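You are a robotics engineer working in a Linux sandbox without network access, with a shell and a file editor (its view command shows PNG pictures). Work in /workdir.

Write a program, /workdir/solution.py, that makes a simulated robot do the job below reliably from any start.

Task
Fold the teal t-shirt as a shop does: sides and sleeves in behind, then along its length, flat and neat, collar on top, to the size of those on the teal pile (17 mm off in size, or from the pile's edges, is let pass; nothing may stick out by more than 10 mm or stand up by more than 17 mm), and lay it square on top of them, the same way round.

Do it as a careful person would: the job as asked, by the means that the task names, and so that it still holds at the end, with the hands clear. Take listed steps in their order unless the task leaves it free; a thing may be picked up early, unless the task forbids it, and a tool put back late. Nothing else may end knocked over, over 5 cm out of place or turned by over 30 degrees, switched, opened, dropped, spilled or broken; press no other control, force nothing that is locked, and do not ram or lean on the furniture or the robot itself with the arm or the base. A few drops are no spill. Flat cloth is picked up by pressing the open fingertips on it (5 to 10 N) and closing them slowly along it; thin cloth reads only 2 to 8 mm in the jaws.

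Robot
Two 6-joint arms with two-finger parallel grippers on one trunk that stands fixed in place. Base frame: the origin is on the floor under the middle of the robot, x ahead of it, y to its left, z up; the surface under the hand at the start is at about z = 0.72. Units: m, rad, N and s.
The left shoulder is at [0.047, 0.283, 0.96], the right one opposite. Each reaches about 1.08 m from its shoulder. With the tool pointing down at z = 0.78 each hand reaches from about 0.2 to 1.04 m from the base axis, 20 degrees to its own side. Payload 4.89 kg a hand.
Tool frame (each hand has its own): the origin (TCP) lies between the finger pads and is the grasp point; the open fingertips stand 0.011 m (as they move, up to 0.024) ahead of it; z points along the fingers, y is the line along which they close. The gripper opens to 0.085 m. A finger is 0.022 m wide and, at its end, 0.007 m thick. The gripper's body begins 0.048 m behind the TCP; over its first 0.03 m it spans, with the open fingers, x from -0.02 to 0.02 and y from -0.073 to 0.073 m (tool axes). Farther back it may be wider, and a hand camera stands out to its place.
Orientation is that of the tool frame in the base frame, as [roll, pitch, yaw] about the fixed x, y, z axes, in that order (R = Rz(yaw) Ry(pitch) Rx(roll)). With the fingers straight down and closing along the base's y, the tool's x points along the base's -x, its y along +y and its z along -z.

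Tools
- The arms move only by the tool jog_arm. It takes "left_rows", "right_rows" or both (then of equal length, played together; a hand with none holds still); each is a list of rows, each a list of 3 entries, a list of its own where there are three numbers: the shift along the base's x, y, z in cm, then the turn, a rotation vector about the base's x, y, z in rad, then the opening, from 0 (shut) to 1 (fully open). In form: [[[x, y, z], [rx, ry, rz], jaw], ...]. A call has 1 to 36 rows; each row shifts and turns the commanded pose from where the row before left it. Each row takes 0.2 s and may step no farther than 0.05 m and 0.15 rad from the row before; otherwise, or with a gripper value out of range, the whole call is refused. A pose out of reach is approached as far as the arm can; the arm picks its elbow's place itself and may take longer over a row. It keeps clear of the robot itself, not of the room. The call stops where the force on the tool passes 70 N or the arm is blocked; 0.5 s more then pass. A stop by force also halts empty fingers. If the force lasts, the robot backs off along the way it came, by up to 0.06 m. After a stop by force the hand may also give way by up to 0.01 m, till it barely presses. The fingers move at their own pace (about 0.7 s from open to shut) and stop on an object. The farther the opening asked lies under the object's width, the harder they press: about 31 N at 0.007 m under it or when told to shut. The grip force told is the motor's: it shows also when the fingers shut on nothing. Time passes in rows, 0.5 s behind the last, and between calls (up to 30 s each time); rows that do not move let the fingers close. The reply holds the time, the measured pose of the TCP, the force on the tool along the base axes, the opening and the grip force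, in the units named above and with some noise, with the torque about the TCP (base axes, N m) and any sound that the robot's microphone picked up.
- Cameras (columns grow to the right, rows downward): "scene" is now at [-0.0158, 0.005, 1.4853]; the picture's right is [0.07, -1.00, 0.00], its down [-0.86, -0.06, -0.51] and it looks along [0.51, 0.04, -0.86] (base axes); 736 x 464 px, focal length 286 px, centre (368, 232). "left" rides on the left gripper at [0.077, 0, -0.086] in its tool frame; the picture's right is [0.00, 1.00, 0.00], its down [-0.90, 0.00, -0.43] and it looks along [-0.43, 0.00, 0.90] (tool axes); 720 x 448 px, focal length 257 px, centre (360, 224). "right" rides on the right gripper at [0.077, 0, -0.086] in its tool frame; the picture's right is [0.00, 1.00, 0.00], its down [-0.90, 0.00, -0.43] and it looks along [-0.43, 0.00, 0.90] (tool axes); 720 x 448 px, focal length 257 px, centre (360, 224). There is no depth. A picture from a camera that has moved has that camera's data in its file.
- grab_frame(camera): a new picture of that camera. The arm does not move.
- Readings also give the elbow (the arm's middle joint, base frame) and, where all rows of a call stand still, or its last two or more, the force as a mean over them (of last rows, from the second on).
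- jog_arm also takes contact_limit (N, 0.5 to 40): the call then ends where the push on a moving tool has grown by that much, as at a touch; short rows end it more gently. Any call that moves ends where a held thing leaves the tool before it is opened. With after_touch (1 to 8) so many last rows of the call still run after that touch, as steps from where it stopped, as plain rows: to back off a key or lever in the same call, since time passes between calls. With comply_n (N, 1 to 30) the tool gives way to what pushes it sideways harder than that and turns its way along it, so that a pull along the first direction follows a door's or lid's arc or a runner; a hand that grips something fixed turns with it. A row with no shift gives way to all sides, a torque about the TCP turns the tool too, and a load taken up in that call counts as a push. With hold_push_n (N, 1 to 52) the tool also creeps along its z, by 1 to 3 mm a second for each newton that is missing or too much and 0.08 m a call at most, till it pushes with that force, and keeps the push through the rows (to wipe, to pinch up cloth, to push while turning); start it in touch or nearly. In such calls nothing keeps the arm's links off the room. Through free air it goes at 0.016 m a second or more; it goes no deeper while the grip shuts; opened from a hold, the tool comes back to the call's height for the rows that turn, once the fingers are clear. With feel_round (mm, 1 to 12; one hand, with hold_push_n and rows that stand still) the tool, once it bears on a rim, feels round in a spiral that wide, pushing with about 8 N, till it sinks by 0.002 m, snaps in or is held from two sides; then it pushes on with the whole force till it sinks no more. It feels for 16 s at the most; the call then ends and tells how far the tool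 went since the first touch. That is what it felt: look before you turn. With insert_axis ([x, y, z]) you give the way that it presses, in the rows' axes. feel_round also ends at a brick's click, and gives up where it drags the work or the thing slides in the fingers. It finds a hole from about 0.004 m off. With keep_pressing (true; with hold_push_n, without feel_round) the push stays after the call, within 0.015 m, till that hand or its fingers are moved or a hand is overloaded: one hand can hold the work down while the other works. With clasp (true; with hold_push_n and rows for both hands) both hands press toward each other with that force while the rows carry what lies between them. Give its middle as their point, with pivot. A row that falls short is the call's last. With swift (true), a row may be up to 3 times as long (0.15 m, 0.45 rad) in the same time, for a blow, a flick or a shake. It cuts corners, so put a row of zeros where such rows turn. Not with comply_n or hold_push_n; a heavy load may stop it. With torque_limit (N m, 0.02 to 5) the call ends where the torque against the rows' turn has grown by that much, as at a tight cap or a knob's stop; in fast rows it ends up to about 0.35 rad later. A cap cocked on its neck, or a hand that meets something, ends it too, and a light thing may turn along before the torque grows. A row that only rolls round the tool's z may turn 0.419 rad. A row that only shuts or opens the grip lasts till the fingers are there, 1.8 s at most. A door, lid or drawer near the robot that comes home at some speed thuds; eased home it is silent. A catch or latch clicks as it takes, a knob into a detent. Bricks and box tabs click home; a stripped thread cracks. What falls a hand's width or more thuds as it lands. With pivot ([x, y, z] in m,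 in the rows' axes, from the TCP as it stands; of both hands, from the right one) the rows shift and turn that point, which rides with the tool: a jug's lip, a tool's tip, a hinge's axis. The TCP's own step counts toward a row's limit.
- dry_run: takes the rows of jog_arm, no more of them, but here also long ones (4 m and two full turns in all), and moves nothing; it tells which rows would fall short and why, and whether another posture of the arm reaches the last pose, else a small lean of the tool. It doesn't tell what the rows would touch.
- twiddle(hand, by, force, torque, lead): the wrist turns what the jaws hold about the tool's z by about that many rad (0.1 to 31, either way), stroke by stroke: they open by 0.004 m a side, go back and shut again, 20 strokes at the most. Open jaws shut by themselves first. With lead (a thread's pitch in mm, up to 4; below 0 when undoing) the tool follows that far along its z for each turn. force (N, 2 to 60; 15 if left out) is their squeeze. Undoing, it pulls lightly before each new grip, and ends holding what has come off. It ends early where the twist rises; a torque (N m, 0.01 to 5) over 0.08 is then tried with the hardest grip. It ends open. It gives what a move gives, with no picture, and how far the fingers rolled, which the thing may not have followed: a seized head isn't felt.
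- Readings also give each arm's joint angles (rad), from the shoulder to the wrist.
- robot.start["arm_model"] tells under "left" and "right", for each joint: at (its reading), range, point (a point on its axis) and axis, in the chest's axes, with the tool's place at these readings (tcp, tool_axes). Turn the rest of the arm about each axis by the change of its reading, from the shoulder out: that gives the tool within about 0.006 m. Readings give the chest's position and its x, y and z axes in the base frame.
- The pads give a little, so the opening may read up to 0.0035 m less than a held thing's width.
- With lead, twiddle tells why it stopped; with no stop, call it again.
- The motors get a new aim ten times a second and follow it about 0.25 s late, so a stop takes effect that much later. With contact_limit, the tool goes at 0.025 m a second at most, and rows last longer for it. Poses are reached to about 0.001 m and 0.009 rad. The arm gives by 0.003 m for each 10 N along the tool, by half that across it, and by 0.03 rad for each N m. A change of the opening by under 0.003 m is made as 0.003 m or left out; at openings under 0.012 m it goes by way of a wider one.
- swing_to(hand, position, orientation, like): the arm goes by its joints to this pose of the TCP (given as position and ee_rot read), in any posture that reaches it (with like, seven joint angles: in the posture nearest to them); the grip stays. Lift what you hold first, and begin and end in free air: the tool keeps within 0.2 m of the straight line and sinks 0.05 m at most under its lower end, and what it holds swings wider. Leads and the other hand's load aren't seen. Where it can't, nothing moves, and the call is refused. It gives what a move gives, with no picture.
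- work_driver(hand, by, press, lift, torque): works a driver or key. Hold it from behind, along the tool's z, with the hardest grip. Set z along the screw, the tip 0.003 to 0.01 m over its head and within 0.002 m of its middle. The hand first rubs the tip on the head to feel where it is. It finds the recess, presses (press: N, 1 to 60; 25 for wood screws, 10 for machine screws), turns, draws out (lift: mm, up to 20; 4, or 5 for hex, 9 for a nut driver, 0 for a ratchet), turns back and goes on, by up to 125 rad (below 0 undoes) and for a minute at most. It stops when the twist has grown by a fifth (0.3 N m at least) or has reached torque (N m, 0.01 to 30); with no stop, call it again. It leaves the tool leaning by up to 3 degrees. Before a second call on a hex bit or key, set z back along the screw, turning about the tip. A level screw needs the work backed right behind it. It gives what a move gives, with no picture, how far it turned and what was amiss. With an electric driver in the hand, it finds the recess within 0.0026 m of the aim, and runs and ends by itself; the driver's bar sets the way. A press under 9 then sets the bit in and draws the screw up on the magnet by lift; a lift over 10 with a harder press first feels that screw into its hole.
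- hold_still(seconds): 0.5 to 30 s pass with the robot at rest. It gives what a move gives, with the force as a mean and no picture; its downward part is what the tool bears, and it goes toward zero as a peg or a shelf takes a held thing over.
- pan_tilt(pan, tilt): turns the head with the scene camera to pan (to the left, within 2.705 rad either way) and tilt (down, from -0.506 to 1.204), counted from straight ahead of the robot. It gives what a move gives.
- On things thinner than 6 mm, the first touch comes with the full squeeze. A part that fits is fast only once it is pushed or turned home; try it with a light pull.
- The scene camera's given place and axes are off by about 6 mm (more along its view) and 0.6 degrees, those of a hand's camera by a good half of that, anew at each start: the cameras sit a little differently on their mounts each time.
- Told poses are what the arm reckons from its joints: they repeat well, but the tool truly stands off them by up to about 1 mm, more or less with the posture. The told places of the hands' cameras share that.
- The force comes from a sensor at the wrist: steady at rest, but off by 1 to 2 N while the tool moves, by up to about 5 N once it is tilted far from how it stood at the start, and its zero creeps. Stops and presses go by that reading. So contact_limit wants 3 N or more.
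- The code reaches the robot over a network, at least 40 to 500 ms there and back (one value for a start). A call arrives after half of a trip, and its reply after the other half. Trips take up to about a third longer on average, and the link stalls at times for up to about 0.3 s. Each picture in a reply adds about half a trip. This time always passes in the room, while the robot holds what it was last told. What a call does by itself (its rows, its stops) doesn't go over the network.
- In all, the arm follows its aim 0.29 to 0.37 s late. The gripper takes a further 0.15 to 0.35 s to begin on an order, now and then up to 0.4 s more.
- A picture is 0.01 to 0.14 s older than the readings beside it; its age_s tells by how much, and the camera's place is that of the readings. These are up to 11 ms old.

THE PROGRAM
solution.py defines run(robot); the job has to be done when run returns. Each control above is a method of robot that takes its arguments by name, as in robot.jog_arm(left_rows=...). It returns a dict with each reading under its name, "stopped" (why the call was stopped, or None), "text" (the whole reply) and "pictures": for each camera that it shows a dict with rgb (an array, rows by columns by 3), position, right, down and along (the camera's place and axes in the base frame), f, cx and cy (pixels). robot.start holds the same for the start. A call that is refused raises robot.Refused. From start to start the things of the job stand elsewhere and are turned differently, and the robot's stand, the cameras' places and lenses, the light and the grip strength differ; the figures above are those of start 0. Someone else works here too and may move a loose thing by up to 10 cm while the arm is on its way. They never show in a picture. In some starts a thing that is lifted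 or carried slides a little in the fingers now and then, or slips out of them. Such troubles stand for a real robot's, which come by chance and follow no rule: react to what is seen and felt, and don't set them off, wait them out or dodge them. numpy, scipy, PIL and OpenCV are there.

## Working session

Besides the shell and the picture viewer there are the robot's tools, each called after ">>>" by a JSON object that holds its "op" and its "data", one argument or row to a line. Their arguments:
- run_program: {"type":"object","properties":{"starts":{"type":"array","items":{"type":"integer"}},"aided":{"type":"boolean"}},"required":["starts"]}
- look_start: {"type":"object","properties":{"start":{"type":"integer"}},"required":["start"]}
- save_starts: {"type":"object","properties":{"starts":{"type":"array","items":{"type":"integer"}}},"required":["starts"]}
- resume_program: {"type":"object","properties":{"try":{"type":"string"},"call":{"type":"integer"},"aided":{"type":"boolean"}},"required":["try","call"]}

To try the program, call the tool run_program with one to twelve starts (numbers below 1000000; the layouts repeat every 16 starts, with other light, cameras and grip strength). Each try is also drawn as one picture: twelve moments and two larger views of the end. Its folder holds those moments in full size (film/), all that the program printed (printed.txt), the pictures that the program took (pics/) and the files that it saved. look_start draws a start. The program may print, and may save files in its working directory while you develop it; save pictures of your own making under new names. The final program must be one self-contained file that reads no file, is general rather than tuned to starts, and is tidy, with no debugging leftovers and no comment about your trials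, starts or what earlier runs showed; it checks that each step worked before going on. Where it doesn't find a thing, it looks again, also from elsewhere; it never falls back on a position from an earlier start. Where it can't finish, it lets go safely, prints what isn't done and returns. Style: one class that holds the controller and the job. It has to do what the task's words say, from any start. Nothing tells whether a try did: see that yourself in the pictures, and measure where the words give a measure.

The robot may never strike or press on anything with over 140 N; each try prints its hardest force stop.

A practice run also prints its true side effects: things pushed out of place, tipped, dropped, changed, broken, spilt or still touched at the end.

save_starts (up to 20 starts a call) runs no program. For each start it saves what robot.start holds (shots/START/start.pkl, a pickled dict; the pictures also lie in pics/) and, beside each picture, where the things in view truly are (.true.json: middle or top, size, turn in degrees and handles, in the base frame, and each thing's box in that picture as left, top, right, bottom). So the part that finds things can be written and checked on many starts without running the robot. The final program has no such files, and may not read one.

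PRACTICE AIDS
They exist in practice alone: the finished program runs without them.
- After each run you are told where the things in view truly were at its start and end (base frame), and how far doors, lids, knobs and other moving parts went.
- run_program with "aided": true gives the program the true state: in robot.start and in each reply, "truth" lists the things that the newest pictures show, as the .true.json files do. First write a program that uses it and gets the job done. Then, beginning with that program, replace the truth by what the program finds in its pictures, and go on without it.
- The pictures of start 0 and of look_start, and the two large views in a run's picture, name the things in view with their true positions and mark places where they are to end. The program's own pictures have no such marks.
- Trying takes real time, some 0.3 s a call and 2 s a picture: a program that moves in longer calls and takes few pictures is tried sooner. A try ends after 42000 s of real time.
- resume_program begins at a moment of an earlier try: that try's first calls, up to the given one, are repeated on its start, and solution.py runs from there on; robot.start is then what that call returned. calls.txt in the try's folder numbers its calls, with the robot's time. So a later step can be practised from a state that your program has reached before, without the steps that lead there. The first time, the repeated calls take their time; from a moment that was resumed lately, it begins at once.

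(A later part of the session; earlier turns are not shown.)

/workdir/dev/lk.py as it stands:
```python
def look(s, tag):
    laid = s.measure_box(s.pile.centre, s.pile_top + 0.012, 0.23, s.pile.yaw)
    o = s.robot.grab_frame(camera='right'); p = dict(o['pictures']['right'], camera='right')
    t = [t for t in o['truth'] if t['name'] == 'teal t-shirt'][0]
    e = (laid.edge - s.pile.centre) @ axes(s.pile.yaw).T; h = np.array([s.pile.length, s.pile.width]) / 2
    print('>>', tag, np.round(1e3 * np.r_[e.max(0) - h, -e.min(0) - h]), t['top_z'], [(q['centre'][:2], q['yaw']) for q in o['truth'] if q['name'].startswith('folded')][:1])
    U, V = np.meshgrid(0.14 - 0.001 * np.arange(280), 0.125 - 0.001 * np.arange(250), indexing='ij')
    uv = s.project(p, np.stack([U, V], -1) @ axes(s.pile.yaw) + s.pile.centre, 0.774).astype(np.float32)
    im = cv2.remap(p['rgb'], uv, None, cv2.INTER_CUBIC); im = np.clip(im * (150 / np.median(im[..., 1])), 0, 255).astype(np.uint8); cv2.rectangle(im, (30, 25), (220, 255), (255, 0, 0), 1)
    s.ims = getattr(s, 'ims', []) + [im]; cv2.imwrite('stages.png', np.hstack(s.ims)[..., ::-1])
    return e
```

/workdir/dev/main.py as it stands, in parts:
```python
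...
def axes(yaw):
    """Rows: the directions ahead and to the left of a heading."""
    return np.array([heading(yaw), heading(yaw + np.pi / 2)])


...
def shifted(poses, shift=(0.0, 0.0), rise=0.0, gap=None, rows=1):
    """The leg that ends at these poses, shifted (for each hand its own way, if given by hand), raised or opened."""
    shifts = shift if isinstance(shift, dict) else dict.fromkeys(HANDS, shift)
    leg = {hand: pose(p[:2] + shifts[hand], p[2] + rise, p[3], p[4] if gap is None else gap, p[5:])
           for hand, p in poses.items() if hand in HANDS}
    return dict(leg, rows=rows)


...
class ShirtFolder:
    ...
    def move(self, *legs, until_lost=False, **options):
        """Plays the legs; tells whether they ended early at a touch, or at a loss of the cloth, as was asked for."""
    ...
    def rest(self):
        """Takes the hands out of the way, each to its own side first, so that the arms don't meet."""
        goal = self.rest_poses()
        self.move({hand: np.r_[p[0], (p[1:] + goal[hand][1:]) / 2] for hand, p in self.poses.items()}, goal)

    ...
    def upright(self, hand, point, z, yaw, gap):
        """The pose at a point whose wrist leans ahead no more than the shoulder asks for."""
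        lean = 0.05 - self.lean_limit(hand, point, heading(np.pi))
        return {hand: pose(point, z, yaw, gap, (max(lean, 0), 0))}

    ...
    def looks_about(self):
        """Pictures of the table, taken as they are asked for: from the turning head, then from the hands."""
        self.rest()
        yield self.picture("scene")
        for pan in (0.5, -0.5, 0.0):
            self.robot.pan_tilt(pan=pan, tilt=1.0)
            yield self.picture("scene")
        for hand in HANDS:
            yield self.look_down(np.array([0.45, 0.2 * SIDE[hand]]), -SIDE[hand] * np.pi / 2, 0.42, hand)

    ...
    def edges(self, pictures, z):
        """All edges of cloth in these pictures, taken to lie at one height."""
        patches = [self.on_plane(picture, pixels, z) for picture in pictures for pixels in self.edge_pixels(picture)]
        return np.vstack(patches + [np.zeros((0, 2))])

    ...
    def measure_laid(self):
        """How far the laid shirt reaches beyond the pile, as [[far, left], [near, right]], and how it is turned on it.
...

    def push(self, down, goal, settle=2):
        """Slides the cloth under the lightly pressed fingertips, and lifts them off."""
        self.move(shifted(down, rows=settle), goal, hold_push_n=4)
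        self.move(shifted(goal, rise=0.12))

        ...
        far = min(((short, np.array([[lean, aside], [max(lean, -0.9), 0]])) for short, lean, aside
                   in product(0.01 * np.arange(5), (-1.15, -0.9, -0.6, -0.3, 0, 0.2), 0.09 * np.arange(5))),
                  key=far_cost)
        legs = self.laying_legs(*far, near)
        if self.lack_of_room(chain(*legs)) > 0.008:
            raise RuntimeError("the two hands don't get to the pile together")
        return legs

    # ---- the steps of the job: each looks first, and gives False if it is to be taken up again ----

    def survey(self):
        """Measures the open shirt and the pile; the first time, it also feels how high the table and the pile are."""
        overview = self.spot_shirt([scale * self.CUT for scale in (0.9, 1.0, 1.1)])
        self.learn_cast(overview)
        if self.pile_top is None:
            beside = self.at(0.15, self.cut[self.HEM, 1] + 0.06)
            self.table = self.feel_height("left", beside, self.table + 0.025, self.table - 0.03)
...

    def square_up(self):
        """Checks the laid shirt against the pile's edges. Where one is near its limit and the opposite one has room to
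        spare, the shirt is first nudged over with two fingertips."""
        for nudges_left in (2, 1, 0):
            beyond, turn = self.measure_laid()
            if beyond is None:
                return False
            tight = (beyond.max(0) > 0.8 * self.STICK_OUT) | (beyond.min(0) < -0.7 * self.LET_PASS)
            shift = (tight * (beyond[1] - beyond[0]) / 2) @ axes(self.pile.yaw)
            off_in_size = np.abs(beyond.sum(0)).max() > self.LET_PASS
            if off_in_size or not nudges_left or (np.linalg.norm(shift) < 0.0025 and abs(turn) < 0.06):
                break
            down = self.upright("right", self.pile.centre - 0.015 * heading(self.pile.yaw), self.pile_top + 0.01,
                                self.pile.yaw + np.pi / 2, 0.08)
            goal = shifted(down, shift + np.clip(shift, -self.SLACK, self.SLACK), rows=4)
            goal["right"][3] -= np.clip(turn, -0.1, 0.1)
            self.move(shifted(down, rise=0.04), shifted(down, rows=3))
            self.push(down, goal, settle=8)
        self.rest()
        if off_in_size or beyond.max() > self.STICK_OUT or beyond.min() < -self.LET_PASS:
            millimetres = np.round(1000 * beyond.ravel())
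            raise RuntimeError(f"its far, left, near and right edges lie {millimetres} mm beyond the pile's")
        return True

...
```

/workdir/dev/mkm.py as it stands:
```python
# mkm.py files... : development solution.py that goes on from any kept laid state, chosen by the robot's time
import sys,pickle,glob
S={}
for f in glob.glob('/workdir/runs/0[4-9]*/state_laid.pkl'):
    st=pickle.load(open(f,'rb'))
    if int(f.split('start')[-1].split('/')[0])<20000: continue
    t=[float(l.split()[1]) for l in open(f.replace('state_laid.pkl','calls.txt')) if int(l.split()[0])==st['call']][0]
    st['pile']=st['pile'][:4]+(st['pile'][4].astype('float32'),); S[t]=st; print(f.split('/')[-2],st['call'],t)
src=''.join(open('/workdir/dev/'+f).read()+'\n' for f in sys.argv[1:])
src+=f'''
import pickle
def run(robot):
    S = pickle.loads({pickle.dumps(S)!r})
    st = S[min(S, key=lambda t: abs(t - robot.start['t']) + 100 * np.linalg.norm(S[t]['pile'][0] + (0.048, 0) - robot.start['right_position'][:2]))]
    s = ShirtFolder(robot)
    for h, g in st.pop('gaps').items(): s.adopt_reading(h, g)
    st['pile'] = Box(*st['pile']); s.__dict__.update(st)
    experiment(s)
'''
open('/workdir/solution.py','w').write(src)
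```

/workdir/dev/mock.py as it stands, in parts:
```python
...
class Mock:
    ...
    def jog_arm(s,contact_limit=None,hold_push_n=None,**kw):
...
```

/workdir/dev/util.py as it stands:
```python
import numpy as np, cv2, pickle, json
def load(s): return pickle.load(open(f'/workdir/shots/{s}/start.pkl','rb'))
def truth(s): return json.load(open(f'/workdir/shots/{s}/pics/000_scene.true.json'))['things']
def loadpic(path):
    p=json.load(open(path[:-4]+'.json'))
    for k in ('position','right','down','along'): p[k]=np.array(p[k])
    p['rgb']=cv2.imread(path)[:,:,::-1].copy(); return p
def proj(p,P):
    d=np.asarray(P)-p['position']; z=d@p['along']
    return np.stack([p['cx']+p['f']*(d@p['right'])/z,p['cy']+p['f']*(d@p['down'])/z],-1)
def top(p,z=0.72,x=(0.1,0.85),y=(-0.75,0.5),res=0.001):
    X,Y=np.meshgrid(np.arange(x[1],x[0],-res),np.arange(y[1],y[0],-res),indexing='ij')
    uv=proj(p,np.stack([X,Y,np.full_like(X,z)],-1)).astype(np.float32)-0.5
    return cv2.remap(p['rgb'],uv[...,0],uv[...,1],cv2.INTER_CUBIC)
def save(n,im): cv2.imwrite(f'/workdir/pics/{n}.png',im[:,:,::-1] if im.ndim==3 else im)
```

View /workdir/pics/t.png

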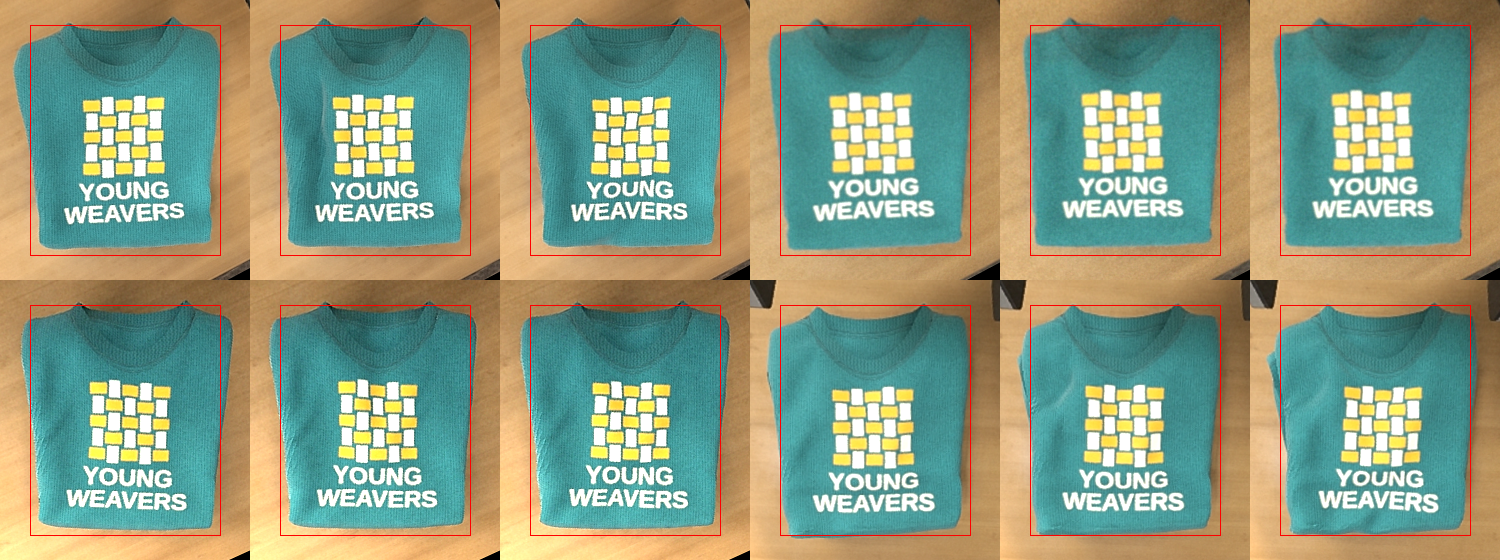

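```bash
cd /workdir/dev; python3 - <<'EOF'
s=open('main_v12.py').read()
a=s.index('    def square_up'); b=s.index('        self.rest()\n        if off_in_size')
s=s[:a]+'''    def square_up(self):
        """Checks the laid shirt against the pile's edges. A shoulder that has spread is first drawn in (only once, lest
        it crease); where an edge is near its limit and the opposite one has room to spare, the shirt is nudged over."""
        drawn_in = set()
        for nudges_left in (3, 2, 1, 0):
            beyond, turn = self.measure_laid()
            if beyond is None:
                return False
            tight = (beyond.max(0) > 0.8 * self.STICK_OUT) | (beyond.min(0) < -0.7 * self.LET_PASS)
            shift = tight * (beyond[1] - beyond[0]) / 2
            off_in_size = np.abs(beyond.sum(0)).max() > self.LET_PASS
            overhang, side = max(zip(beyond[:, 1], (1, -1)))
            if nudges_left and tight[1] and beyond[:, 1].sum() > 0.4 * self.LET_PASS and side not in drawn_in:
                drawn_in.add(side)
                shoulder = (self.pile.length / 4, side * (self.pile.width / 2 - 0.018))
                self.nudge(shoulder, 0.04, (0, -side * min(overhang, 0.015)))
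            elif nudges_left and not off_in_size and (np.linalg.norm(shift) > 0.0025 or abs(turn) > 0.06):
                self.nudge((-0.015, 0), 0.08, shift + shift.clip(-self.SLACK, self.SLACK), -np.clip(turn, -0.1, 0.1))
            else:
                break
'''+s[b:]
a=s.index('    # ---- the steps of the job')
s=s[:a]+'''    def nudge(self, spot, gap, shift, turn=0.0):
        """Shifts and turns the laid shirt under two fingertips; the spot and the shift are in the pile's own axes."""
        frame = axes(self.pile.yaw)
        down = self.upright("right", self.pile.centre + spot @ frame, self.pile_top + 0.01,
                            self.pile.yaw + np.pi / 2, gap)
        goal = shifted(down, shift @ frame, rows=4)
        goal["right"][3] += turn
        self.move(shifted(down, rise=0.04), shifted(down, rows=3))
        self.push(down, goal, settle=8)

'''+s[a:]
open('main.py','w').write(s)
EOF
awk 'length>120' main.py
cat > r7.py <<'EOF'
def experiment(s):
    look(s, 'laid'); n = s.nudge
    s.nudge = lambda *a: (print('nudge', np.round(a[0], 3), np.round(a[2], 3)), n(*a))
    try: s.square_up()
    except RuntimeError as x: print(x)
    look(s, 'squared')
EOF
python3 mkm.py main.py lk.py r7.py >/dev/null
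```

```text
(no output)
```

>>> {"op": "resume_program", "data": {
  "try": "055_start81011",
  "call": 100,
  "aided": true
}}

```text
start 81011: the program ran to its end; ended at 231 s after 19 calls; force stops 0; side effects: none; picture: runs/068_start81011/film.png
truly, at the start (base frame, m): teal t-shirt middle [0.504, 0.003, 0.722], its own corners (two of the hem, then the upper outer ends) [[0.255, -0.136, 0.722], [0.293, 0.195, 0.722], [0.647, 0.241, 0.723], [0.589, -0.261, 0.723]], the middle of its top edge [0.706, -0.02, 0.722], 100% lying open; folded teal t-shirt middle [0.527, -0.438, 0.751], turned -114.0 degrees; folded teal t-shirt middle [0.521, -0.44, 0.73], turned -117.0 degrees
truly, at the end (base frame, m): teal t-shirt middle [0.525, -0.437, 0.773], its own corners (two of the hem, then the upper outer ends) [[0.623, -0.457, 0.771], [0.603, -0.509, 0.767], [0.591, -0.415, 0.783], [0.562, -0.491, 0.772]], the middle of its top edge [0.626, -0.485, 0.763], 28% lying open; folded teal t-shirt middle [0.527, -0.438, 0.751], turned -114.0 degrees; folded teal t-shirt middle [0.521, -0.44, 0.73], turned -117.0 degrees
>> laid [ 7. 13. -3. 16.] 0.792 [([0.527, -0.438], -114.0)]
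nudge [ 0.057 -0.074] [0.    0.011]
nudge [0.057 0.074] [ 0.    -0.011]
>> squared [ 5. 12. -4. 11.] 0.792 [([0.527, -0.438], -114.0)]
```

>>> {"op": "resume_program", "data": {
  "try": "060_start130016",
  "call": 100,
  "aided": true
}}

```text
start 130016: the program ran to its end; ended at 240 s after 19 calls; force stops 0; side effects: none; picture: runs/069_start130016/film.png
truly, at the start (base frame, m): teal t-shirt middle [0.498, -0.064, 0.722], its own corners (two of the hem, then the upper outer ends) [[0.261, -0.223, 0.722], [0.273, 0.11, 0.722], [0.622, 0.184, 0.723], [0.604, -0.321, 0.723]], the middle of its top edge [0.701, -0.071, 0.722], 100% lying open; folded teal t-shirt middle [0.375, -0.444, 0.751], turned -118.0 degrees; folded teal t-shirt middle [0.368, -0.446, 0.73], turned -121.0 degrees
truly, at the end (base frame, m): teal t-shirt middle [0.374, -0.443, 0.774], its own corners (two of the hem, then the upper outer ends) [[0.487, -0.428, 0.766], [0.445, -0.514, 0.767], [0.439, -0.432, 0.781], [0.409, -0.504, 0.772]], the middle of its top edge [0.475, -0.5, 0.763], 29% lying open; folded teal t-shirt middle [0.375, -0.444, 0.751], turned -118.0 degrees; folded teal t-shirt middle [0.368, -0.446, 0.73], turned -121.0 degrees; stop cap middle [0.398, -0.831, 0.738], turned -90.0 degrees; stop cap middle [0.452, -0.831, 0.738], turned -90.0 degrees
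>> laid [10. 21. -4.  4.] 0.796 [([0.375, -0.444], -118.0)]
nudge [0.056 0.073] [ 0.    -0.015]
nudge [-0.015  0.   ] [-0.    -0.011]
its far, left, near and right edges lie [ 6. 12. -5.  5.] mm beyond the pile's
>> squared [10. 16. -5.  9.] 0.798 [([0.375, -0.444], -118.0)]
```

>>> {"op": "resume_program", "data": {
  "try": "042_start47010",
  "call": 109,
  "aided": true
}}

```text
start 47010: the program ran to its end; ended at 282 s after 24 calls; force stops 0; side effects: none; picture: runs/070_start47010/film.png
truly, at the start (base frame, m): teal t-shirt middle [0.482, 0.011, 0.722], its own corners (two of the hem, then the upper outer ends) [[0.275, -0.186, 0.722], [0.23, 0.144, 0.722], [0.562, 0.276, 0.723], [0.63, -0.224, 0.723]], the middle of its top edge [0.683, 0.038, 0.722], 100% lying open; folded teal t-shirt middle [0.337, -0.272, 0.751], turned -88.0 degrees; folded teal t-shirt middle [0.336, -0.28, 0.73], turned -91.0 degrees
truly, at the end (base frame, m): teal t-shirt middle [0.324, -0.275, 0.773], its own corners (two of the hem, then the upper outer ends) [[0.411, -0.214, 0.763], [0.426, -0.302, 0.773], [0.367, -0.227, 0.777], [0.372, -0.33, 0.773]], the middle of its top edge [0.445, -0.282, 0.763], 29% lying open; folded teal t-shirt middle [0.337, -0.272, 0.751], turned -88.0 degrees; folded teal t-shirt middle [0.336, -0.28, 0.73], turned -91.0 degrees
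>> laid [ 5. 18.  8.  2.] 0.793 [([0.337, -0.272], -88.0)]
nudge [0.056 0.073] [ 0.    -0.015]
nudge [-0.015  0.   ] [ 0.   -0.01]
nudge [-0.015  0.   ] [ 0.    -0.008]
its far, left, near and right edges lie [ 4. 11.  5.  6.] mm beyond the pile's
>> squared [ 8. 15.  6.  8.] 0.798 [([0.337, -0.272], -88.0)]
```

```bash
cd /workdir/dev; python3 - <<'EOF'
s=open('main.py').read()
def rep(a,b):
    global s
    assert s.count(a)==1,a
    s=s.replace(a,b)
rep('def push(self, down, goal, settle=2):','def push(self, down, goal, settle=2, press=4):')
rep('goal, hold_push_n=4)','goal, hold_push_n=press)')
rep('def nudge(self, spot, gap, shift, turn=0.0):','def nudge(self, spot, gap, shift, turn=0.0, press=4):')
rep('self.push(down, goal, settle=8)','self.push(down, goal, settle=8, press=press)')
rep('-side * min(overhang, 0.015)))','-side * min(overhang, 0.015)), press=10)')
open('main.py','w').write(s)
EOF
cat > r7.py <<'EOF'
def experiment(s):
    look(s, 'laid'); n = s.nudge; m = s.measure_laid
    s.nudge = lambda *a, **k: (print('nudge', np.round(a[0], 3), np.round(a[2], 3)), n(*a, press=10))
    def ml():
        o = m(); print(np.round(1e3 * o[0].ravel(), 1)); return o
    s.measure_laid = ml
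    try: s.square_up()
    except RuntimeError as x: print(x)
    look(s, 'squared')
EOF
python3 mkm.py main.py lk.py r7.py >/dev/null
```

```text
(no output)
```

>>> {"op": "resume_program", "data": {
  "try": "060_start130016",
  "call": 100,
  "aided": true
}}

```text
start 130016: the program ran to its end; ended at 241 s after 20 calls; force stops 0; side effects: none; picture: runs/071_start130016/film.png
truly, at the start (base frame, m): teal t-shirt middle [0.498, -0.064, 0.722], its own corners (two of the hem, then the upper outer ends) [[0.261, -0.223, 0.722], [0.273, 0.11, 0.722], [0.622, 0.184, 0.723], [0.604, -0.321, 0.723]], the middle of its top edge [0.701, -0.071, 0.722], 100% lying open; folded teal t-shirt middle [0.375, -0.444, 0.751], turned -118.0 degrees; folded teal t-shirt middle [0.368, -0.446, 0.73], turned -121.0 degrees
truly, at the end (base frame, m): teal t-shirt middle [0.373, -0.445, 0.773], its own corners (two of the hem, then the upper outer ends) [[0.484, -0.433, 0.766], [0.442, -0.516, 0.767], [0.438, -0.434, 0.781], [0.406, -0.506, 0.772]], the middle of its top edge [0.472, -0.502, 0.763], 28% lying open; folded teal t-shirt middle [0.375, -0.444, 0.751], turned -118.0 degrees; folded teal t-shirt middle [0.368, -0.446, 0.73], turned -121.0 degrees; stop cap middle [0.398, -0.831, 0.738], turned -90.0 degrees; stop cap middle [0.452, -0.831, 0.738], turned -90.0 degrees
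>> laid [10. 21. -4.  4.] 0.796 [([0.375, -0.444], -118.0)]
[ 6.1 18.  -3.6 -0.1]
nudge [0.056 0.073] [ 0.    -0.015]
[ 7.2 13.8 -6.   1.1]
nudge [-0.015  0.   ] [-0.   -0.01]
[ 5.8  9.1 -5.2  8. ]
its far, left, near and right edges lie [ 6.  9. -5.  8.] mm beyond the pile's
>> squared [ 9. 12. -5. 12.] 0.796 [([0.375, -0.444], -118.0)]
```

>>> {"op": "resume_program", "data": {
  "try": "042_start47010",
  "call": 109,
  "aided": true
}}

```text
start 47010: the program ran to its end; ended at 270 s after 20 calls; force stops 0; side effects: none; picture: runs/072_start47010/film.png
truly, at the start (base frame, m): teal t-shirt middle [0.482, 0.011, 0.722], its own corners (two of the hem, then the upper outer ends) [[0.275, -0.186, 0.722], [0.23, 0.144, 0.722], [0.562, 0.276, 0.723], [0.63, -0.224, 0.723]], the middle of its top edge [0.683, 0.038, 0.722], 100% lying open; folded teal t-shirt middle [0.337, -0.272, 0.751], turned -88.0 degrees; folded teal t-shirt middle [0.336, -0.28, 0.73], turned -91.0 degrees
truly, at the end (base frame, m): teal t-shirt middle [0.324, -0.276, 0.773], its own corners (two of the hem, then the upper outer ends) [[0.411, -0.216, 0.763], [0.425, -0.305, 0.773], [0.366, -0.227, 0.778], [0.371, -0.33, 0.773]], the middle of its top edge [0.444, -0.282, 0.763], 29% lying open; folded teal t-shirt middle [0.337, -0.272, 0.751], turned -88.0 degrees; folded teal t-shirt middle [0.336, -0.28, 0.73], turned -91.0 degrees
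>> laid [ 5. 18.  7.  2.] 0.793 [([0.337, -0.272], -88.0)]
[ 2.2 14.9  7.4 -1.4]
nudge [0.056 0.073] [ 0.    -0.015]
[ 3.3 10.6  5.7 -0.5]
nudge [-0.015  0.   ] [ 0.   -0.01]
[ 3.4 10.   5.   5.3]
>> squared [ 7. 14.  5.  8.] 0.797 [([0.337, -0.272], -88.0)]
```

```bash
cd /workdir/dev; awk 'length>120' main.py; cp main.py main_v13.py; cp main.py ../solution.py; OMP_NUM_THREADS=1 python3 mock.py | cut -c1-70 | grep -c "The shirt lies"; python3 -m pyflakes main.py 2>&1 | head -3
```

```text
20
python3.13: No module named pyflakes
```

>>> {"op": "run_program", "data": {
  "starts": [140000,140001,140002,140003,140004,140006,140007,140008,140009,140010,140012,140015]
}}

```text
start 140000: the program ran to its end; ended at 204 s after 101 calls; force stops 0; side effects: none; picture: runs/073_start140000/film.png
truly, at the start (base frame, m): teal t-shirt middle [0.498, -0.064, 0.722], its own corners (two of the hem, then the upper outer ends) [[0.261, -0.223, 0.722], [0.273, 0.11, 0.722], [0.622, 0.184, 0.723], [0.604, -0.321, 0.723]], the middle of its top edge [0.701, -0.071, 0.722], 100% lying open; folded teal t-shirt middle [0.375, -0.444, 0.751], turned -118.0 degrees; folded teal t-shirt middle [0.368, -0.446, 0.73], turned -121.0 degrees
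truly, at the end (base frame, m): teal t-shirt middle [0.371, -0.444, 0.774], its own corners (two of the hem, then the upper outer ends) [[0.464, -0.476, 0.777], [0.444, -0.52, 0.771], [0.435, -0.415, 0.782], [0.376, -0.511, 0.775]], the middle of its top edge [0.47, -0.498, 0.767], 27% lying open; folded teal t-shirt middle [0.375, -0.444, 0.751], turned -118.0 degrees; folded teal t-shirt middle [0.368, -0.446, 0.73], turned -121.0 degrees
The shirt lies folded on the pile.

start 140001: the program ran to its end; ended at 232 s after 121 calls; force stops 0; side effects: none; picture: runs/073_start140001/film.png
truly, at the start (base frame, m): teal t-shirt middle [0.454, 0.044, 0.722], its own corners (two of the hem, then the upper outer ends) [[0.225, -0.126, 0.722], [0.22, 0.206, 0.722], [0.564, 0.298, 0.723], [0.573, -0.206, 0.723]], the middle of its top edge [0.657, 0.048, 0.722], 100% lying open; folded teal t-shirt middle [0.43, -0.378, 0.751], turned -118.0 degrees; folded teal t-shirt middle [0.423, -0.38, 0.73], turned -120.0 degrees
truly, at the end (base frame, m): teal t-shirt middle [0.424, -0.373, 0.775], its own corners (two of the hem, then the upper outer ends) [[0.513, -0.388, 0.785], [0.494, -0.444, 0.779], [0.481, -0.365, 0.78], [0.45, -0.439, 0.777]], the middle of its top edge [0.521, -0.428, 0.763], 28% lying open; folded teal t-shirt middle [0.43, -0.378, 0.751], turned -118.0 degrees; folded teal t-shirt middle [0.423, -0.38, 0.73], turned -120.0 degrees
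The shirt lies folded on the pile.

start 140002: the program ran to its end; ended at 298 s after 124 calls; force stops 1, the hardest at 70 N; side effects: none; picture: runs/073_start140002/film.png
truly, at the start (base frame, m): teal t-shirt middle [0.482, 0.011, 0.722], its own corners (two of the hem, then the upper outer ends) [[0.275, -0.186, 0.722], [0.23, 0.144, 0.722], [0.562, 0.276, 0.723], [0.63, -0.224, 0.723]], the middle of its top edge [0.683, 0.038, 0.722], 100% lying open; folded teal t-shirt middle [0.337, -0.272, 0.751], turned -88.0 degrees; folded teal t-shirt middle [0.336, -0.28, 0.73], turned -91.0 degrees
truly, at the end (base frame, m): teal t-shirt middle [0.327, -0.272, 0.773], its own corners (two of the hem, then the upper outer ends) [[0.424, -0.239, 0.768], [0.431, -0.3, 0.766], [0.355, -0.217, 0.781], [0.37, -0.331, 0.775]], the middle of its top edge [0.439, -0.267, 0.763], 27% lying open; folded teal t-shirt middle [0.337, -0.272, 0.751], turned -88.0 degrees; folded teal t-shirt middle [0.336, -0.28, 0.73], turned -91.0 degrees
The shirt lies folded on the pile.

start 140003: the program ran to its end; ended at 233 s after 99 calls; force stops 0; side effects: none; picture: runs/073_start140003/film.png
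truly, at the start (base frame, m): teal t-shirt middle [0.504, 0.003, 0.722], its own corners (two of the hem, then the upper outer ends) [[0.255, -0.136, 0.722], [0.293, 0.195, 0.722], [0.647, 0.241, 0.723], [0.589, -0.261, 0.723]], the middle of its top edge [0.706, -0.02, 0.722], 100% lying open; folded teal t-shirt middle [0.527, -0.438, 0.751], turned -114.0 degrees; folded teal t-shirt middle [0.521, -0.44, 0.73], turned -117.0 degrees
truly, at the end (base frame, m): teal t-shirt middle [0.52, -0.434, 0.774], its own corners (two of the hem, then the upper outer ends) [[0.618, -0.458, 0.768], [0.604, -0.513, 0.767], [0.582, -0.405, 0.785], [0.543, -0.497, 0.771]], the middle of its top edge [0.62, -0.481, 0.765], 27% lying open; folded teal t-shirt middle [0.527, -0.438, 0.751], turned -114.0 degrees; folded teal t-shirt middle [0.521, -0.44, 0.73], turned -117.0 degrees
The shirt lies folded on the pile.

start 140004: the program ran to its end; ended at 286 s after 121 calls; force stops 0; side effects: none; picture: runs/073_start140004/film.png
truly, at the start (base frame, m): teal t-shirt middle [0.452, 0.02, 0.722], its own corners (two of the hem, then the upper outer ends) [[0.242, -0.173, 0.722], [0.203, 0.158, 0.722], [0.537, 0.284, 0.723], [0.596, -0.218, 0.723]], the middle of its top edge [0.653, 0.043, 0.722], 100% lying open; folded teal t-shirt middle [0.375, -0.397, 0.751], turned -87.0 degrees; folded teal t-shirt middle [0.375, -0.404, 0.73], turned -90.0 degrees
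truly, at the end (base frame, m): teal t-shirt middle [0.369, -0.398, 0.774], its own corners (two of the hem, then the upper outer ends) [[0.464, -0.358, 0.771], [0.47, -0.428, 0.77], [0.408, -0.342, 0.783], [0.418, -0.45, 0.774]], the middle of its top edge [0.481, -0.4, 0.764], 27% lying open; folded teal t-shirt middle [0.375, -0.397, 0.751], turned -87.0 degrees; folded teal t-shirt middle [0.375, -0.404, 0.73], turned -90.0 degrees
The shirt lies folded on the pile.

start 140006: the program ran to its end; ended at 265 s after 124 calls; force stops 0; side effects: none; picture: runs/073_start140006/film.png
truly, at the start (base frame, m): teal t-shirt middle [0.472, 0.02, 0.722], its own corners (two of the hem, then the upper outer ends) [[0.217, -0.107, 0.722], [0.27, 0.222, 0.722], [0.626, 0.25, 0.723], [0.545, -0.248, 0.723]], the middle of its top edge [0.672, -0.013, 0.722], 100% lying open; folded teal t-shirt middle [0.394, -0.455, 0.751], turned -86.0 degrees
truly, at the end (base frame, m): teal t-shirt middle [0.38, -0.454, 0.774], its own corners (two of the hem, then the upper outer ends) [[0.478, -0.423, 0.767], [0.476, -0.473, 0.778], [0.404, -0.399, 0.783], [0.434, -0.501, 0.773]], the middle of its top edge [0.492, -0.443, 0.764], 27% lying open; folded teal t-shirt middle [0.394, -0.455, 0.751], turned -86.0 degrees; folded teal t-shirt middle [0.396, -0.461, 0.73], turned -88.0 degrees
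The shirt lies folded on the pile.

start 140007: the program ran to its end; ended at 244 s after 104 calls; force stops 0; side effects: none; picture: runs/073_start140007/film.png
truly, at the start (base frame, m): teal t-shirt middle [0.477, 0.01, 0.722], its own corners (two of the hem, then the upper outer ends) [[0.238, -0.146, 0.722], [0.254, 0.187, 0.722], [0.604, 0.256, 0.723], [0.58, -0.248, 0.723]], the middle of its top edge [0.68, 0.0, 0.722], 100% lying open; folded teal t-shirt middle [0.462, -0.446, 0.751], turned -97.0 degrees; folded teal t-shirt middle [0.46, -0.46, 0.73], turned -99.0 degrees
truly, at the end (base frame, m): teal t-shirt middle [0.455, -0.449, 0.773], its own corners (two of the hem, then the upper outer ends) [[0.558, -0.426, 0.766], [0.546, -0.485, 0.775], [0.509, -0.403, 0.783], [0.49, -0.507, 0.771]], the middle of its top edge [0.568, -0.462, 0.763], 27% lying open; folded teal t-shirt middle [0.462, -0.446, 0.751], turned -97.0 degrees; folded teal t-shirt middle [0.46, -0.46, 0.73], turned -99.0 degrees
The shirt lies folded on the pile.

start 140008: the program ran to its end; ended at 241 s after 125 calls; force stops 0; side effects: none; picture: runs/073_start140008/film.png
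truly, at the start (base frame, m): teal t-shirt middle [0.483, 0.018, 0.722], its own corners (two of the hem, then the upper outer ends) [[0.225, -0.104, 0.722], [0.286, 0.224, 0.722], [0.642, 0.245, 0.723], [0.55, -0.251, 0.723]], the middle of its top edge [0.682, -0.019, 0.722], 100% lying open; folded teal t-shirt middle [0.419, -0.368, 0.751], turned -95.0 degrees; folded teal t-shirt middle [0.417, -0.381, 0.73], turned -98.0 degrees
truly, at the end (base frame, m): teal t-shirt middle [0.412, -0.367, 0.774], its own corners (two of the hem, then the upper outer ends) [[0.514, -0.346, 0.772], [0.517, -0.417, 0.771], [0.46, -0.321, 0.775], [0.441, -0.426, 0.774]], the middle of its top edge [0.524, -0.375, 0.768], 27% lying open; folded teal t-shirt middle [0.419, -0.368, 0.751], turned -95.0 degrees; folded teal t-shirt middle [0.417, -0.381, 0.73], turned -98.0 degrees
The shirt lies folded on the pile.

start 140009: the program ran to its end; ended at 282 s after 146 calls; force stops 0; side effects: none; picture: runs/073_start140009/film.png
truly, at the start (base frame, m): teal t-shirt middle [0.434, -0.13, 0.722], its own corners (two of the hem, then the upper outer ends) [[0.24, -0.339, 0.722], [0.174, -0.012, 0.722], [0.497, 0.14, 0.723], [0.596, -0.354, 0.723]], the middle of its top edge [0.633, -0.09, 0.722], 100% lying open; folded teal t-shirt middle [0.36, -0.528, 0.751], turned -62.0 degrees; folded teal t-shirt middle [0.363, -0.539, 0.73], turned -65.0 degrees
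truly, at the end (base frame, m): teal t-shirt middle [0.354, -0.535, 0.775], its own corners (two of the hem, then the upper outer ends) [[0.419, -0.454, 0.77], [0.457, -0.513, 0.766], [0.359, -0.467, 0.781], [0.419, -0.566, 0.776]], the middle of its top edge [0.451, -0.479, 0.763], 27% lying open; folded teal t-shirt middle [0.36, -0.528, 0.751], turned -62.0 degrees; folded teal t-shirt middle [0.363, -0.539, 0.73], turned -65.0 degrees
The shirt lies folded on the pile.

start 140010: the program ran to its end; ended at 270 s after 124 calls; force stops 0; side effects: none; picture: runs/073_start140010/film.png
truly, at the start (base frame, m): teal t-shirt middle [0.502, -0.118, 0.722], its own corners (two of the hem, then the upper outer ends) [[0.235, -0.218, 0.722], [0.322, 0.104, 0.722], [0.679, 0.096, 0.723], [0.547, -0.391, 0.723]], the middle of its top edge [0.698, -0.171, 0.722], 100% lying open; folded teal t-shirt middle [0.427, -0.501, 0.751], turned -97.0 degrees; folded teal t-shirt middle [0.425, -0.516, 0.73], turned -100.0 degrees
truly, at the end (base frame, m): teal t-shirt middle [0.419, -0.5, 0.774], its own corners (two of the hem, then the upper outer ends) [[0.519, -0.495, 0.775], [0.521, -0.548, 0.767], [0.471, -0.452, 0.785], [0.439, -0.566, 0.775]], the middle of its top edge [0.53, -0.508, 0.767], 26% lying open; folded teal t-shirt middle [0.427, -0.501, 0.751], turned -97.0 degrees; folded teal t-shirt middle [0.425, -0.516, 0.73], turned -100.0 degrees
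The shirt lies folded on the pile.

start 140012: the program ran to its end; ended at 213 s after 104 calls; force stops 0; side effects: none; picture: runs/073_start140012/film.png
truly, at the start (base frame, m): teal t-shirt middle [0.484, -0.049, 0.722], its own corners (two of the hem, then the upper outer ends) [[0.231, -0.181, 0.722], [0.279, 0.149, 0.722], [0.634, 0.184, 0.723], [0.562, -0.315, 0.723]], the middle of its top edge [0.685, -0.078, 0.722], 100% lying open; folded teal t-shirt middle [0.459, -0.457, 0.751], turned -119.0 degrees; folded teal t-shirt middle [0.452, -0.459, 0.73], turned -122.0 degrees
truly, at the end (base frame, m): teal t-shirt middle [0.458, -0.457, 0.774], its own corners (two of the hem, then the upper outer ends) [[0.564, -0.468, 0.772], [0.528, -0.54, 0.766], [0.521, -0.44, 0.787], [0.486, -0.522, 0.773]], the middle of its top edge [0.553, -0.517, 0.763], 28% lying open; folded teal t-shirt middle [0.459, -0.456, 0.751], turned -119.0 degrees; folded teal t-shirt middle [0.452, -0.459, 0.73], turned -122.0 degrees
The shirt lies folded on the pile.

start 140015: the program ran to its end; ended at 285 s after 130 calls; force stops 0; side effects: none; picture: runs/073_start140015/film.png
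truly, at the start (base frame, m): teal t-shirt middle [0.446, -0.1, 0.722], its own corners (two of the hem, then the upper outer ends) [[0.171, -0.177, 0.722], [0.286, 0.136, 0.722], [0.64, 0.097, 0.723], [0.466, -0.376, 0.723]], the middle of its top edge [0.636, -0.17, 0.722], 100% lying open; folded teal t-shirt middle [0.466, -0.547, 0.751], turned -113.0 degrees; folded teal t-shirt middle [0.46, -0.549, 0.73], turned -116.0 degrees
truly, at the end (base frame, m): teal t-shirt middle [0.456, -0.538, 0.774], its own corners (two of the hem, then the upper outer ends) [[0.542, -0.549, 0.765], [0.523, -0.604, 0.766], [0.528, -0.513, 0.784], [0.476, -0.603, 0.772]], the middle of its top edge [0.567, -0.586, 0.763], 27% lying open; folded teal t-shirt middle [0.466, -0.547, 0.751], turned -113.0 degrees; folded teal t-shirt middle [0.46, -0.549, 0.73], turned -116.0 degrees
The shirt lies folded on the pile.
```

```bash
cd /workdir/dev; python3 tv4.py 073 4 0.0008; for r in 073_start140002 060_start130018; do awk '{printf "%s:%s%.1f ",$1,substr($4,1,1),$2-p; p=$2}' ../runs/$r/calls.txt; echo; done; grep -v -E "s (jog_arm|grab_frame|dry_run)$" ../runs/073_start140002/calls.txt
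```

```text
073_start140000 beyond the pile: far +7 left -3 near -6 right +7  size off +0 x +5
073_start140001 beyond the pile: far +1 left +6 near -0 right +4  size off +1 x +10
073_start140002 beyond the pile: far -3 left +2 near -1 right -1  size off -4 x +1
073_start140003 beyond the pile: far -3 left +5 near +1 right +2  size off -2 x +7
073_start140004 beyond the pile: far -0 left -2 near -1 right +7  size off -2 x +4
073_start140006 beyond the pile: far -7 left +5 near +4 right -3  size off -2 x +3
073_start140007 beyond the pile: far +1 left -2 near -3 right +4  size off -2 x +2
073_start140008 beyond the pile: far +3 left +1 near -1 right +5  size off +3 x +5
073_start140009 beyond the pile: far +1 left -4 near -3 right +4  size off -2 x -1
073_start140010 beyond the pile: far +2 left -5 near -2 right -1  size off -0 x -6
073_start140012 beyond the pile: far +5 left +6 near -6 right +8  size off -2 x +14
073_start140015 beyond the pile: far +2 left +4 near +4 right -1  size off +6 x +3
1:j2.7 2:g0.3 3:j3.9 4:j3.5 5:j1.5 6:j3.0 7:g0.4 8:g0.5 9:j5.8 10:g0.4 11:g0.5 12:j3.8 13:g0.3 14:g0.6 15:j6.2 16:g0.3 17:j3.3 18:j5.6 19:j1.8 20:j2.4 21:g0.4 22:j2.8 23:j6.1 24:g0.4 25:g0.5 26:j2.8 27:j2.2 28:j1.6 29:j5.1 30:g0.4 31:j3.6 32:g0.3 33:g0.6 34:j5.8 35:g0.4 36:g0.6 37:j3.8 38:g0.3 39:g0.6 40:j6.6 41:g0.4 42:j2.9 43:j6.0 44:g0.3 45:g0.6 46:j2.8 47:j2.8 48:d0.4 49:j5.1 50:j2.6 51:j2.0 52:g0.4 53:j2.0 54:g0.5 55:j2.6 56:j5.0 57:j1.5 58:g0.3 59:j3.9 60:g0.4 61:j3.6 62:j5.1 63:g0.4 64:g0.6 65:j2.8 66:j2.8 67:d0.4 68:j5.1 69:j2.7 70:j1.8 71:g0.4 72:j2.0 73:g0.4 74:j2.5 75:j4.7 76:j3.9 77:g0.3 78:j3.4 79:g0.5 80:g0.6 81:j2.7 82:j2.8 83:j3.2 84:g0.3 85:g0.6 86:d0.7 87:j3.2 88:j2.6 89:j2.0 90:j3.2 91:j3.7 92:g0.4 93:j4.5 94:g0.4 95:j3.3 96:j7.0 97:j1.6 98:j4.5 99:g0.4 100:j3.4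 101:g0.4 102:j3.4 103:g0.4 104:j3.7 105:j5.1 106:g0.4 107:g0.6 108:j2.6 109:j10.3 110:j3.5 111:j4.4 112:g0.4 113:g0.5 114:j5.1 115:j4.8 116:j3.6 117:j2.8 118:g0.4 119:j4.4 120:j3.3 121:j1.6 122:j4.0 123:g0.4 124:j2.8 
1:j2.4 2:g0.2 3:j3.4 4:j3.2 5:j1.4 6:j2.9 7:g0.1 8:g0.3 9:j5.5 10:g0.2 11:g0.2 12:j3.6 13:g0.1 14:g0.3 15:j6.9 16:g0.2 17:j2.9 18:j5.1 19:j1.6 20:j2.2 21:g0.2 22:j2.6 23:j5.2 24:g0.1 25:g0.3 26:j2.5 27:j2.0 28:j1.5 29:j4.8 30:g0.2 31:j3.3 32:g0.2 33:g0.2 34:j5.5 35:g0.2 36:g0.2 37:j3.6 38:g0.1 39:g0.3 40:j6.4 41:g0.1 42:j1.6 43:g0.2 44:j2.5 45:j5.9 46:g0.2 47:g0.2 48:j2.5 49:j3.7 50:d0.1 51:j5.2 52:j2.4 53:j1.6 54:g0.2 55:j1.7 56:g0.2 57:j2.1 58:j4.9 59:j1.2 60:g0.2 61:j3.7 62:g0.1 63:j3.4 64:j5.5 65:g0.2 66:g0.2 67:j2.4 68:j3.4 69:d0.1 70:j4.9 71:j2.4 72:j1.8 73:g0.2 74:j1.9 75:g0.2 76:j2.1 77:j4.5 78:j3.6 79:g0.1 80:j3.2 81:g0.2 82:g0.2 83:j2.5 84:j3.3 85:j3.0 86:g0.2 87:g0.2 88:d0.4 89:j3.0 90:j2.5 91:j1.8 92:j3.1 93:j3.2 94:g0.1 95:j4.2 96:g0.2 97:j3.1 98:j6.8 99:j1.5 100:j4.2 101:g0.2 102:j3.2 103:g0.1 104:j3.2 105:g0.2 106:j3.1 107:j5.1 108:g0.2 109:g0.2 110:j2.5 111:j10.1 112:j3.2 113:j4.3 114:g0.1 115:g0.3 116:j4.8 117:j4.6 118:j3.6 119:j2.6 120:g0.2 121:j2.6 
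```

View /workdir/pics/t.png

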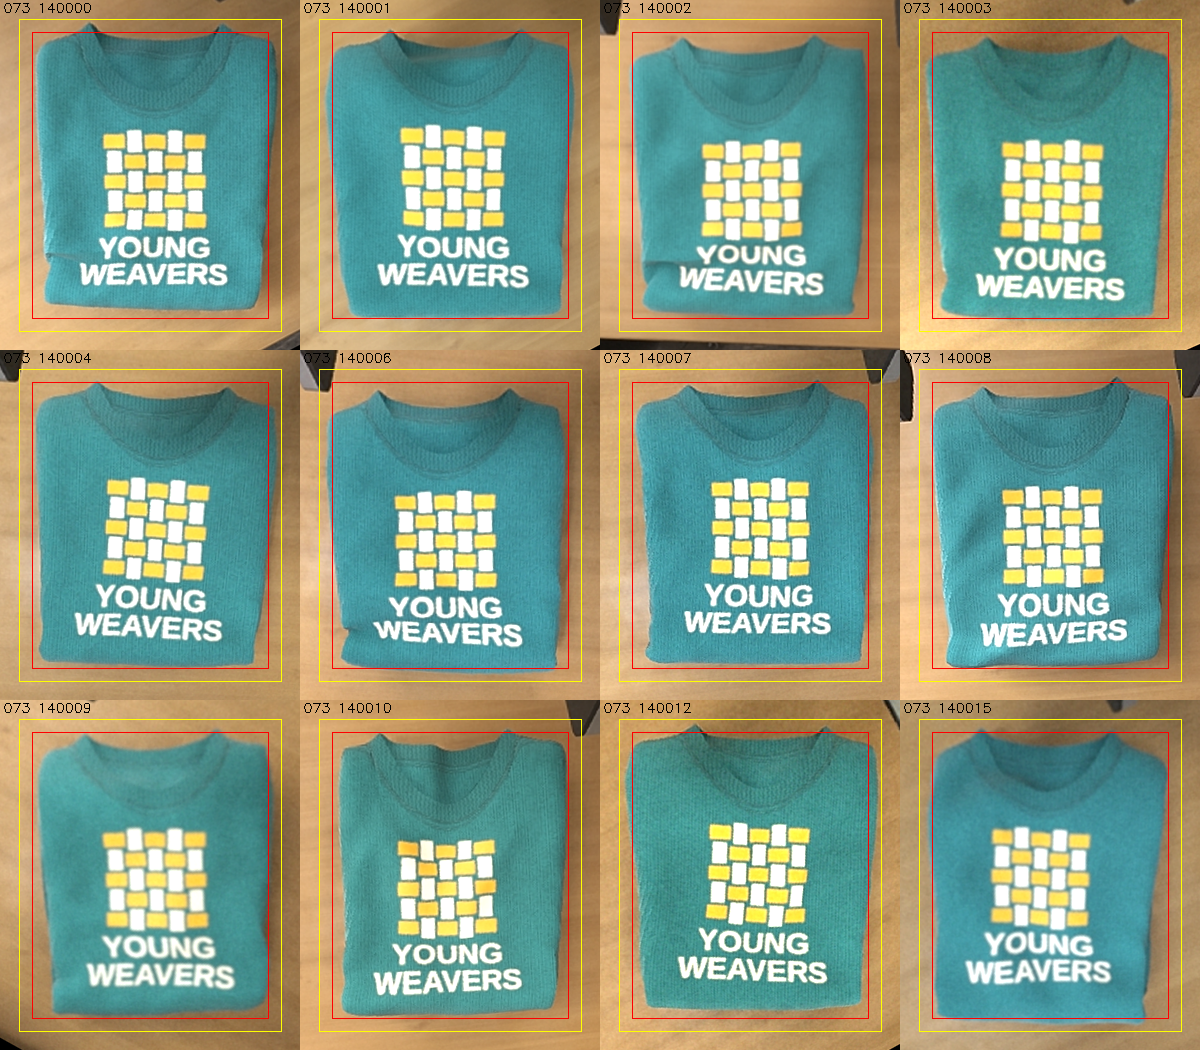

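```bash
cd /workdir; cat > solution.py <<'EOF'
def run(robot):
    s = robot.start
    print(s["stopped"], s["left_contact_force"], s["right_contact_force"], s["left_position"], s["right_position"])
EOF
```

```text
(no output)
```

>>> {"op": "resume_program", "data": {
  "try": "073_start140002",
  "call": 4,
  "aided": true
}}

```text
start 140002: the program ran to its end; ended at 11 s after 0 calls; force stops 0; side effects: none; picture: runs/074_start140002/film.png
truly, at the start (base frame, m): teal t-shirt middle [0.482, 0.011, 0.722], its own corners (two of the hem, then the upper outer ends) [[0.275, -0.186, 0.722], [0.23, 0.144, 0.722], [0.562, 0.276, 0.723], [0.63, -0.224, 0.723]], the middle of its top edge [0.683, 0.038, 0.722], 100% lying open; folded teal t-shirt middle [0.337, -0.272, 0.751], turned -88.0 degrees; folded teal t-shirt middle [0.336, -0.28, 0.73], turned -91.0 degrees
truly, at the end (base frame, m): teal t-shirt middle [0.482, 0.011, 0.722], its own corners (two of the hem, then the upper outer ends) [[0.275, -0.186, 0.722], [0.23, 0.144, 0.722], [0.562, 0.276, 0.723], [0.63, -0.224, 0.723]], the middle of its top edge [0.683, 0.038, 0.722], 100% lying open; folded teal t-shirt middle [0.337, -0.272, 0.751], turned -88.0 degrees; folded teal t-shirt middle [0.336, -0.28, 0.73], turned -91.0 degrees
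stopped in row 13 (left hand): the force on the tool changed by as much as was asked; the commanded pose now lies on the row's line, as far along as the tool got [0.2, 0.3, 0.1] [0.1, -0.1, 0.0] [0.354, 0.2186, 0.7437] [0.4804, -0.3597, 1.01]
```

>>> {"op": "resume_program", "data": {
  "try": "073_start140002",
  "call": 18,
  "aided": true
}}

```text
start 140002: the program ran to its end; ended at 43 s after 0 calls; force stops 1, the hardest at 70 N; side effects: class pile is still touched; picture: runs/075_start140002/film.png
truly, at the start (base frame, m): teal t-shirt middle [0.482, 0.011, 0.722], its own corners (two of the hem, then the upper outer ends) [[0.275, -0.186, 0.722], [0.23, 0.144, 0.722], [0.562, 0.276, 0.723], [0.63, -0.224, 0.723]], the middle of its top edge [0.683, 0.038, 0.722], 100% lying open; folded teal t-shirt middle [0.337, -0.272, 0.751], turned -88.0 degrees; folded teal t-shirt middle [0.336, -0.28, 0.73], turned -91.0 degrees
truly, at the end (base frame, m): teal t-shirt middle [0.482, 0.011, 0.722], its own corners (two of the hem, then the upper outer ends) [[0.275, -0.186, 0.722], [0.23, 0.144, 0.722], [0.562, 0.276, 0.723], [0.63, -0.224, 0.723]], the middle of its top edge [0.683, 0.038, 0.722], 100% lying open; folded teal t-shirt middle [0.337, -0.272, 0.749], turned -88.0 degrees; folded teal t-shirt middle [0.336, -0.28, 0.73], turned -91.0 degrees
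stopped in row 24 (right hand): the force on the tool passed its limit at 70 N (the readings are from after the stop); the commanded pose is now the measured one [0.2, 0.0, 0.1] [-0.4, -0.6, 4.1] [0.4795, 0.3597, 1.0106] [0.3347, -0.2735, 0.7807]
```

```bash
cd /workdir; cp dev/main.py solution.py; cat dev/trace.py
```

```text
import time, pickle, traceback
np.set_printoptions(precision=4, suppress=True, linewidth=200)
class Traced:
    def __init__(s, robot):
        s.r = robot; s.start = robot.start; s.Refused = robot.Refused; s.n = 0; s.t0 = time.time()
    def __getattr__(s, name):
        def call(**kw):
            o = getattr(s.r, name)(**kw); s.n += 1
            st = [f.name for f in traceback.extract_stack()[:-1]]
            who = [f for f in st[st.index('experiment') + 1:] if f not in ('move', 'picture', 'do_job', 'wrapped', 'look_down', 'p') and f[0] != '<']
            line = f"#{s.n} {name} {'/'.join(who)} t={o.get('t')} real={time.time()-s.t0:.0f} {o.get('stopped') or ''}"
            if name == 'jog_arm':
                for h in HANDS:
                    if h + '_rows' in kw: line += f" | {h[0]} {o[h+'_position']} F{o[h+'_contact_force']} g{o[h+'_finger_gap']} {o[h+'_grip_force']}"
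                if 'out of reach' in o['text']: line += ' !!' + o['text'][:300].replace('\n', ' ')
            print(line)
            if name == 'grab_frame':
                for t in o.get('truth') or []:
                    if t['name'] == 'teal t-shirt': print('   TRUE', {k: v for k, v in t.items() if k not in ('name', 'box')})
                if 'measure_laid' in who: print('   PILE', [(t['centre'], t['yaw']) for t in o.get('truth') or [] if t['name'] == 'folded teal t-shirt'])
            return o
        return call
def keep(s, tag):
    st = {k: getattr(s, k) for k in ('table', 'mount_error', 'origin', 'yaw', 'cut', 'pile_top', 'far_limit', 'shoulder')}
    st['pile'] = tuple(s.pile); st['packet'] = s.packet and tuple(s.packet); st['gaps'] = {h: s.poses[h][4] for h in HANDS}; st['call'] = s.robot.n
    pickle.dump(st, open(f'state_{tag}.pkl', 'wb')); print('KEEP', tag, s.robot.n)
def spy(name, tag=None):
    f = getattr(ShirtFolder, name)
    def wrapped(s, *a, **k):
        r = f(s, *a, **k); by = traceback.extract_stack()[-2].name
        print('M', name, by, (r.centre, round(r.yaw, 4), round(r.length, 4), round(r.width, 4)) if isinstance(r, Box) else str(r).replace('\n', ''))
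        if tag and r: keep(s, tag)
        return r
    setattr(ShirtFolder, name, wrapped)
for a in ('is_snagged', 'measure_laid', 'measure_box', 'has_moved', 'measure_first_fold', 'has_room', 'pinch', 'turn_over', 'fold_left_side', 'survey survey', 'fold_right_side strip', 'fold_length packet', 'turn_round spun', 'lay_on_pile laid', 'square_up square'): spy(*a.split())
def run(robot):
    try: experiment(Traced(robot), which(robot))
    except Exception: traceback.print_exc(file=__import__('sys').stdout)
    print(' ' * 3500)
```

```bash
cd /workdir; cat > solution.py <<'EOF'
def run(robot):
    z0 = robot.start["right_position"][2]
    for step in (0.25,) * 6 + (0.15,) * 6:
        r = robot.jog_arm(right_rows=[[[0, 0, -step], [0, 0, 0], 0.03 / 0.085]] * (34 if step > 0.2 else 36), contact_limit=4)
        print(step, (r["stopped"] or "")[11:66].replace("(right hand): the force on the tool ", ""), r["right_contact_force"][2], round(r["right_position"][2] - 0.0233, 4))
        robot.jog_arm(right_rows=[[[0, 0, 50 * (z0 - r["right_position"][2])], [0, 0, 0], 0.03 / 0.085]] * 2 + [[[0, 0, 0], [0, 0, 0], 0.03 / 0.085]] * 2)
EOF
```

```text
(no output)
```

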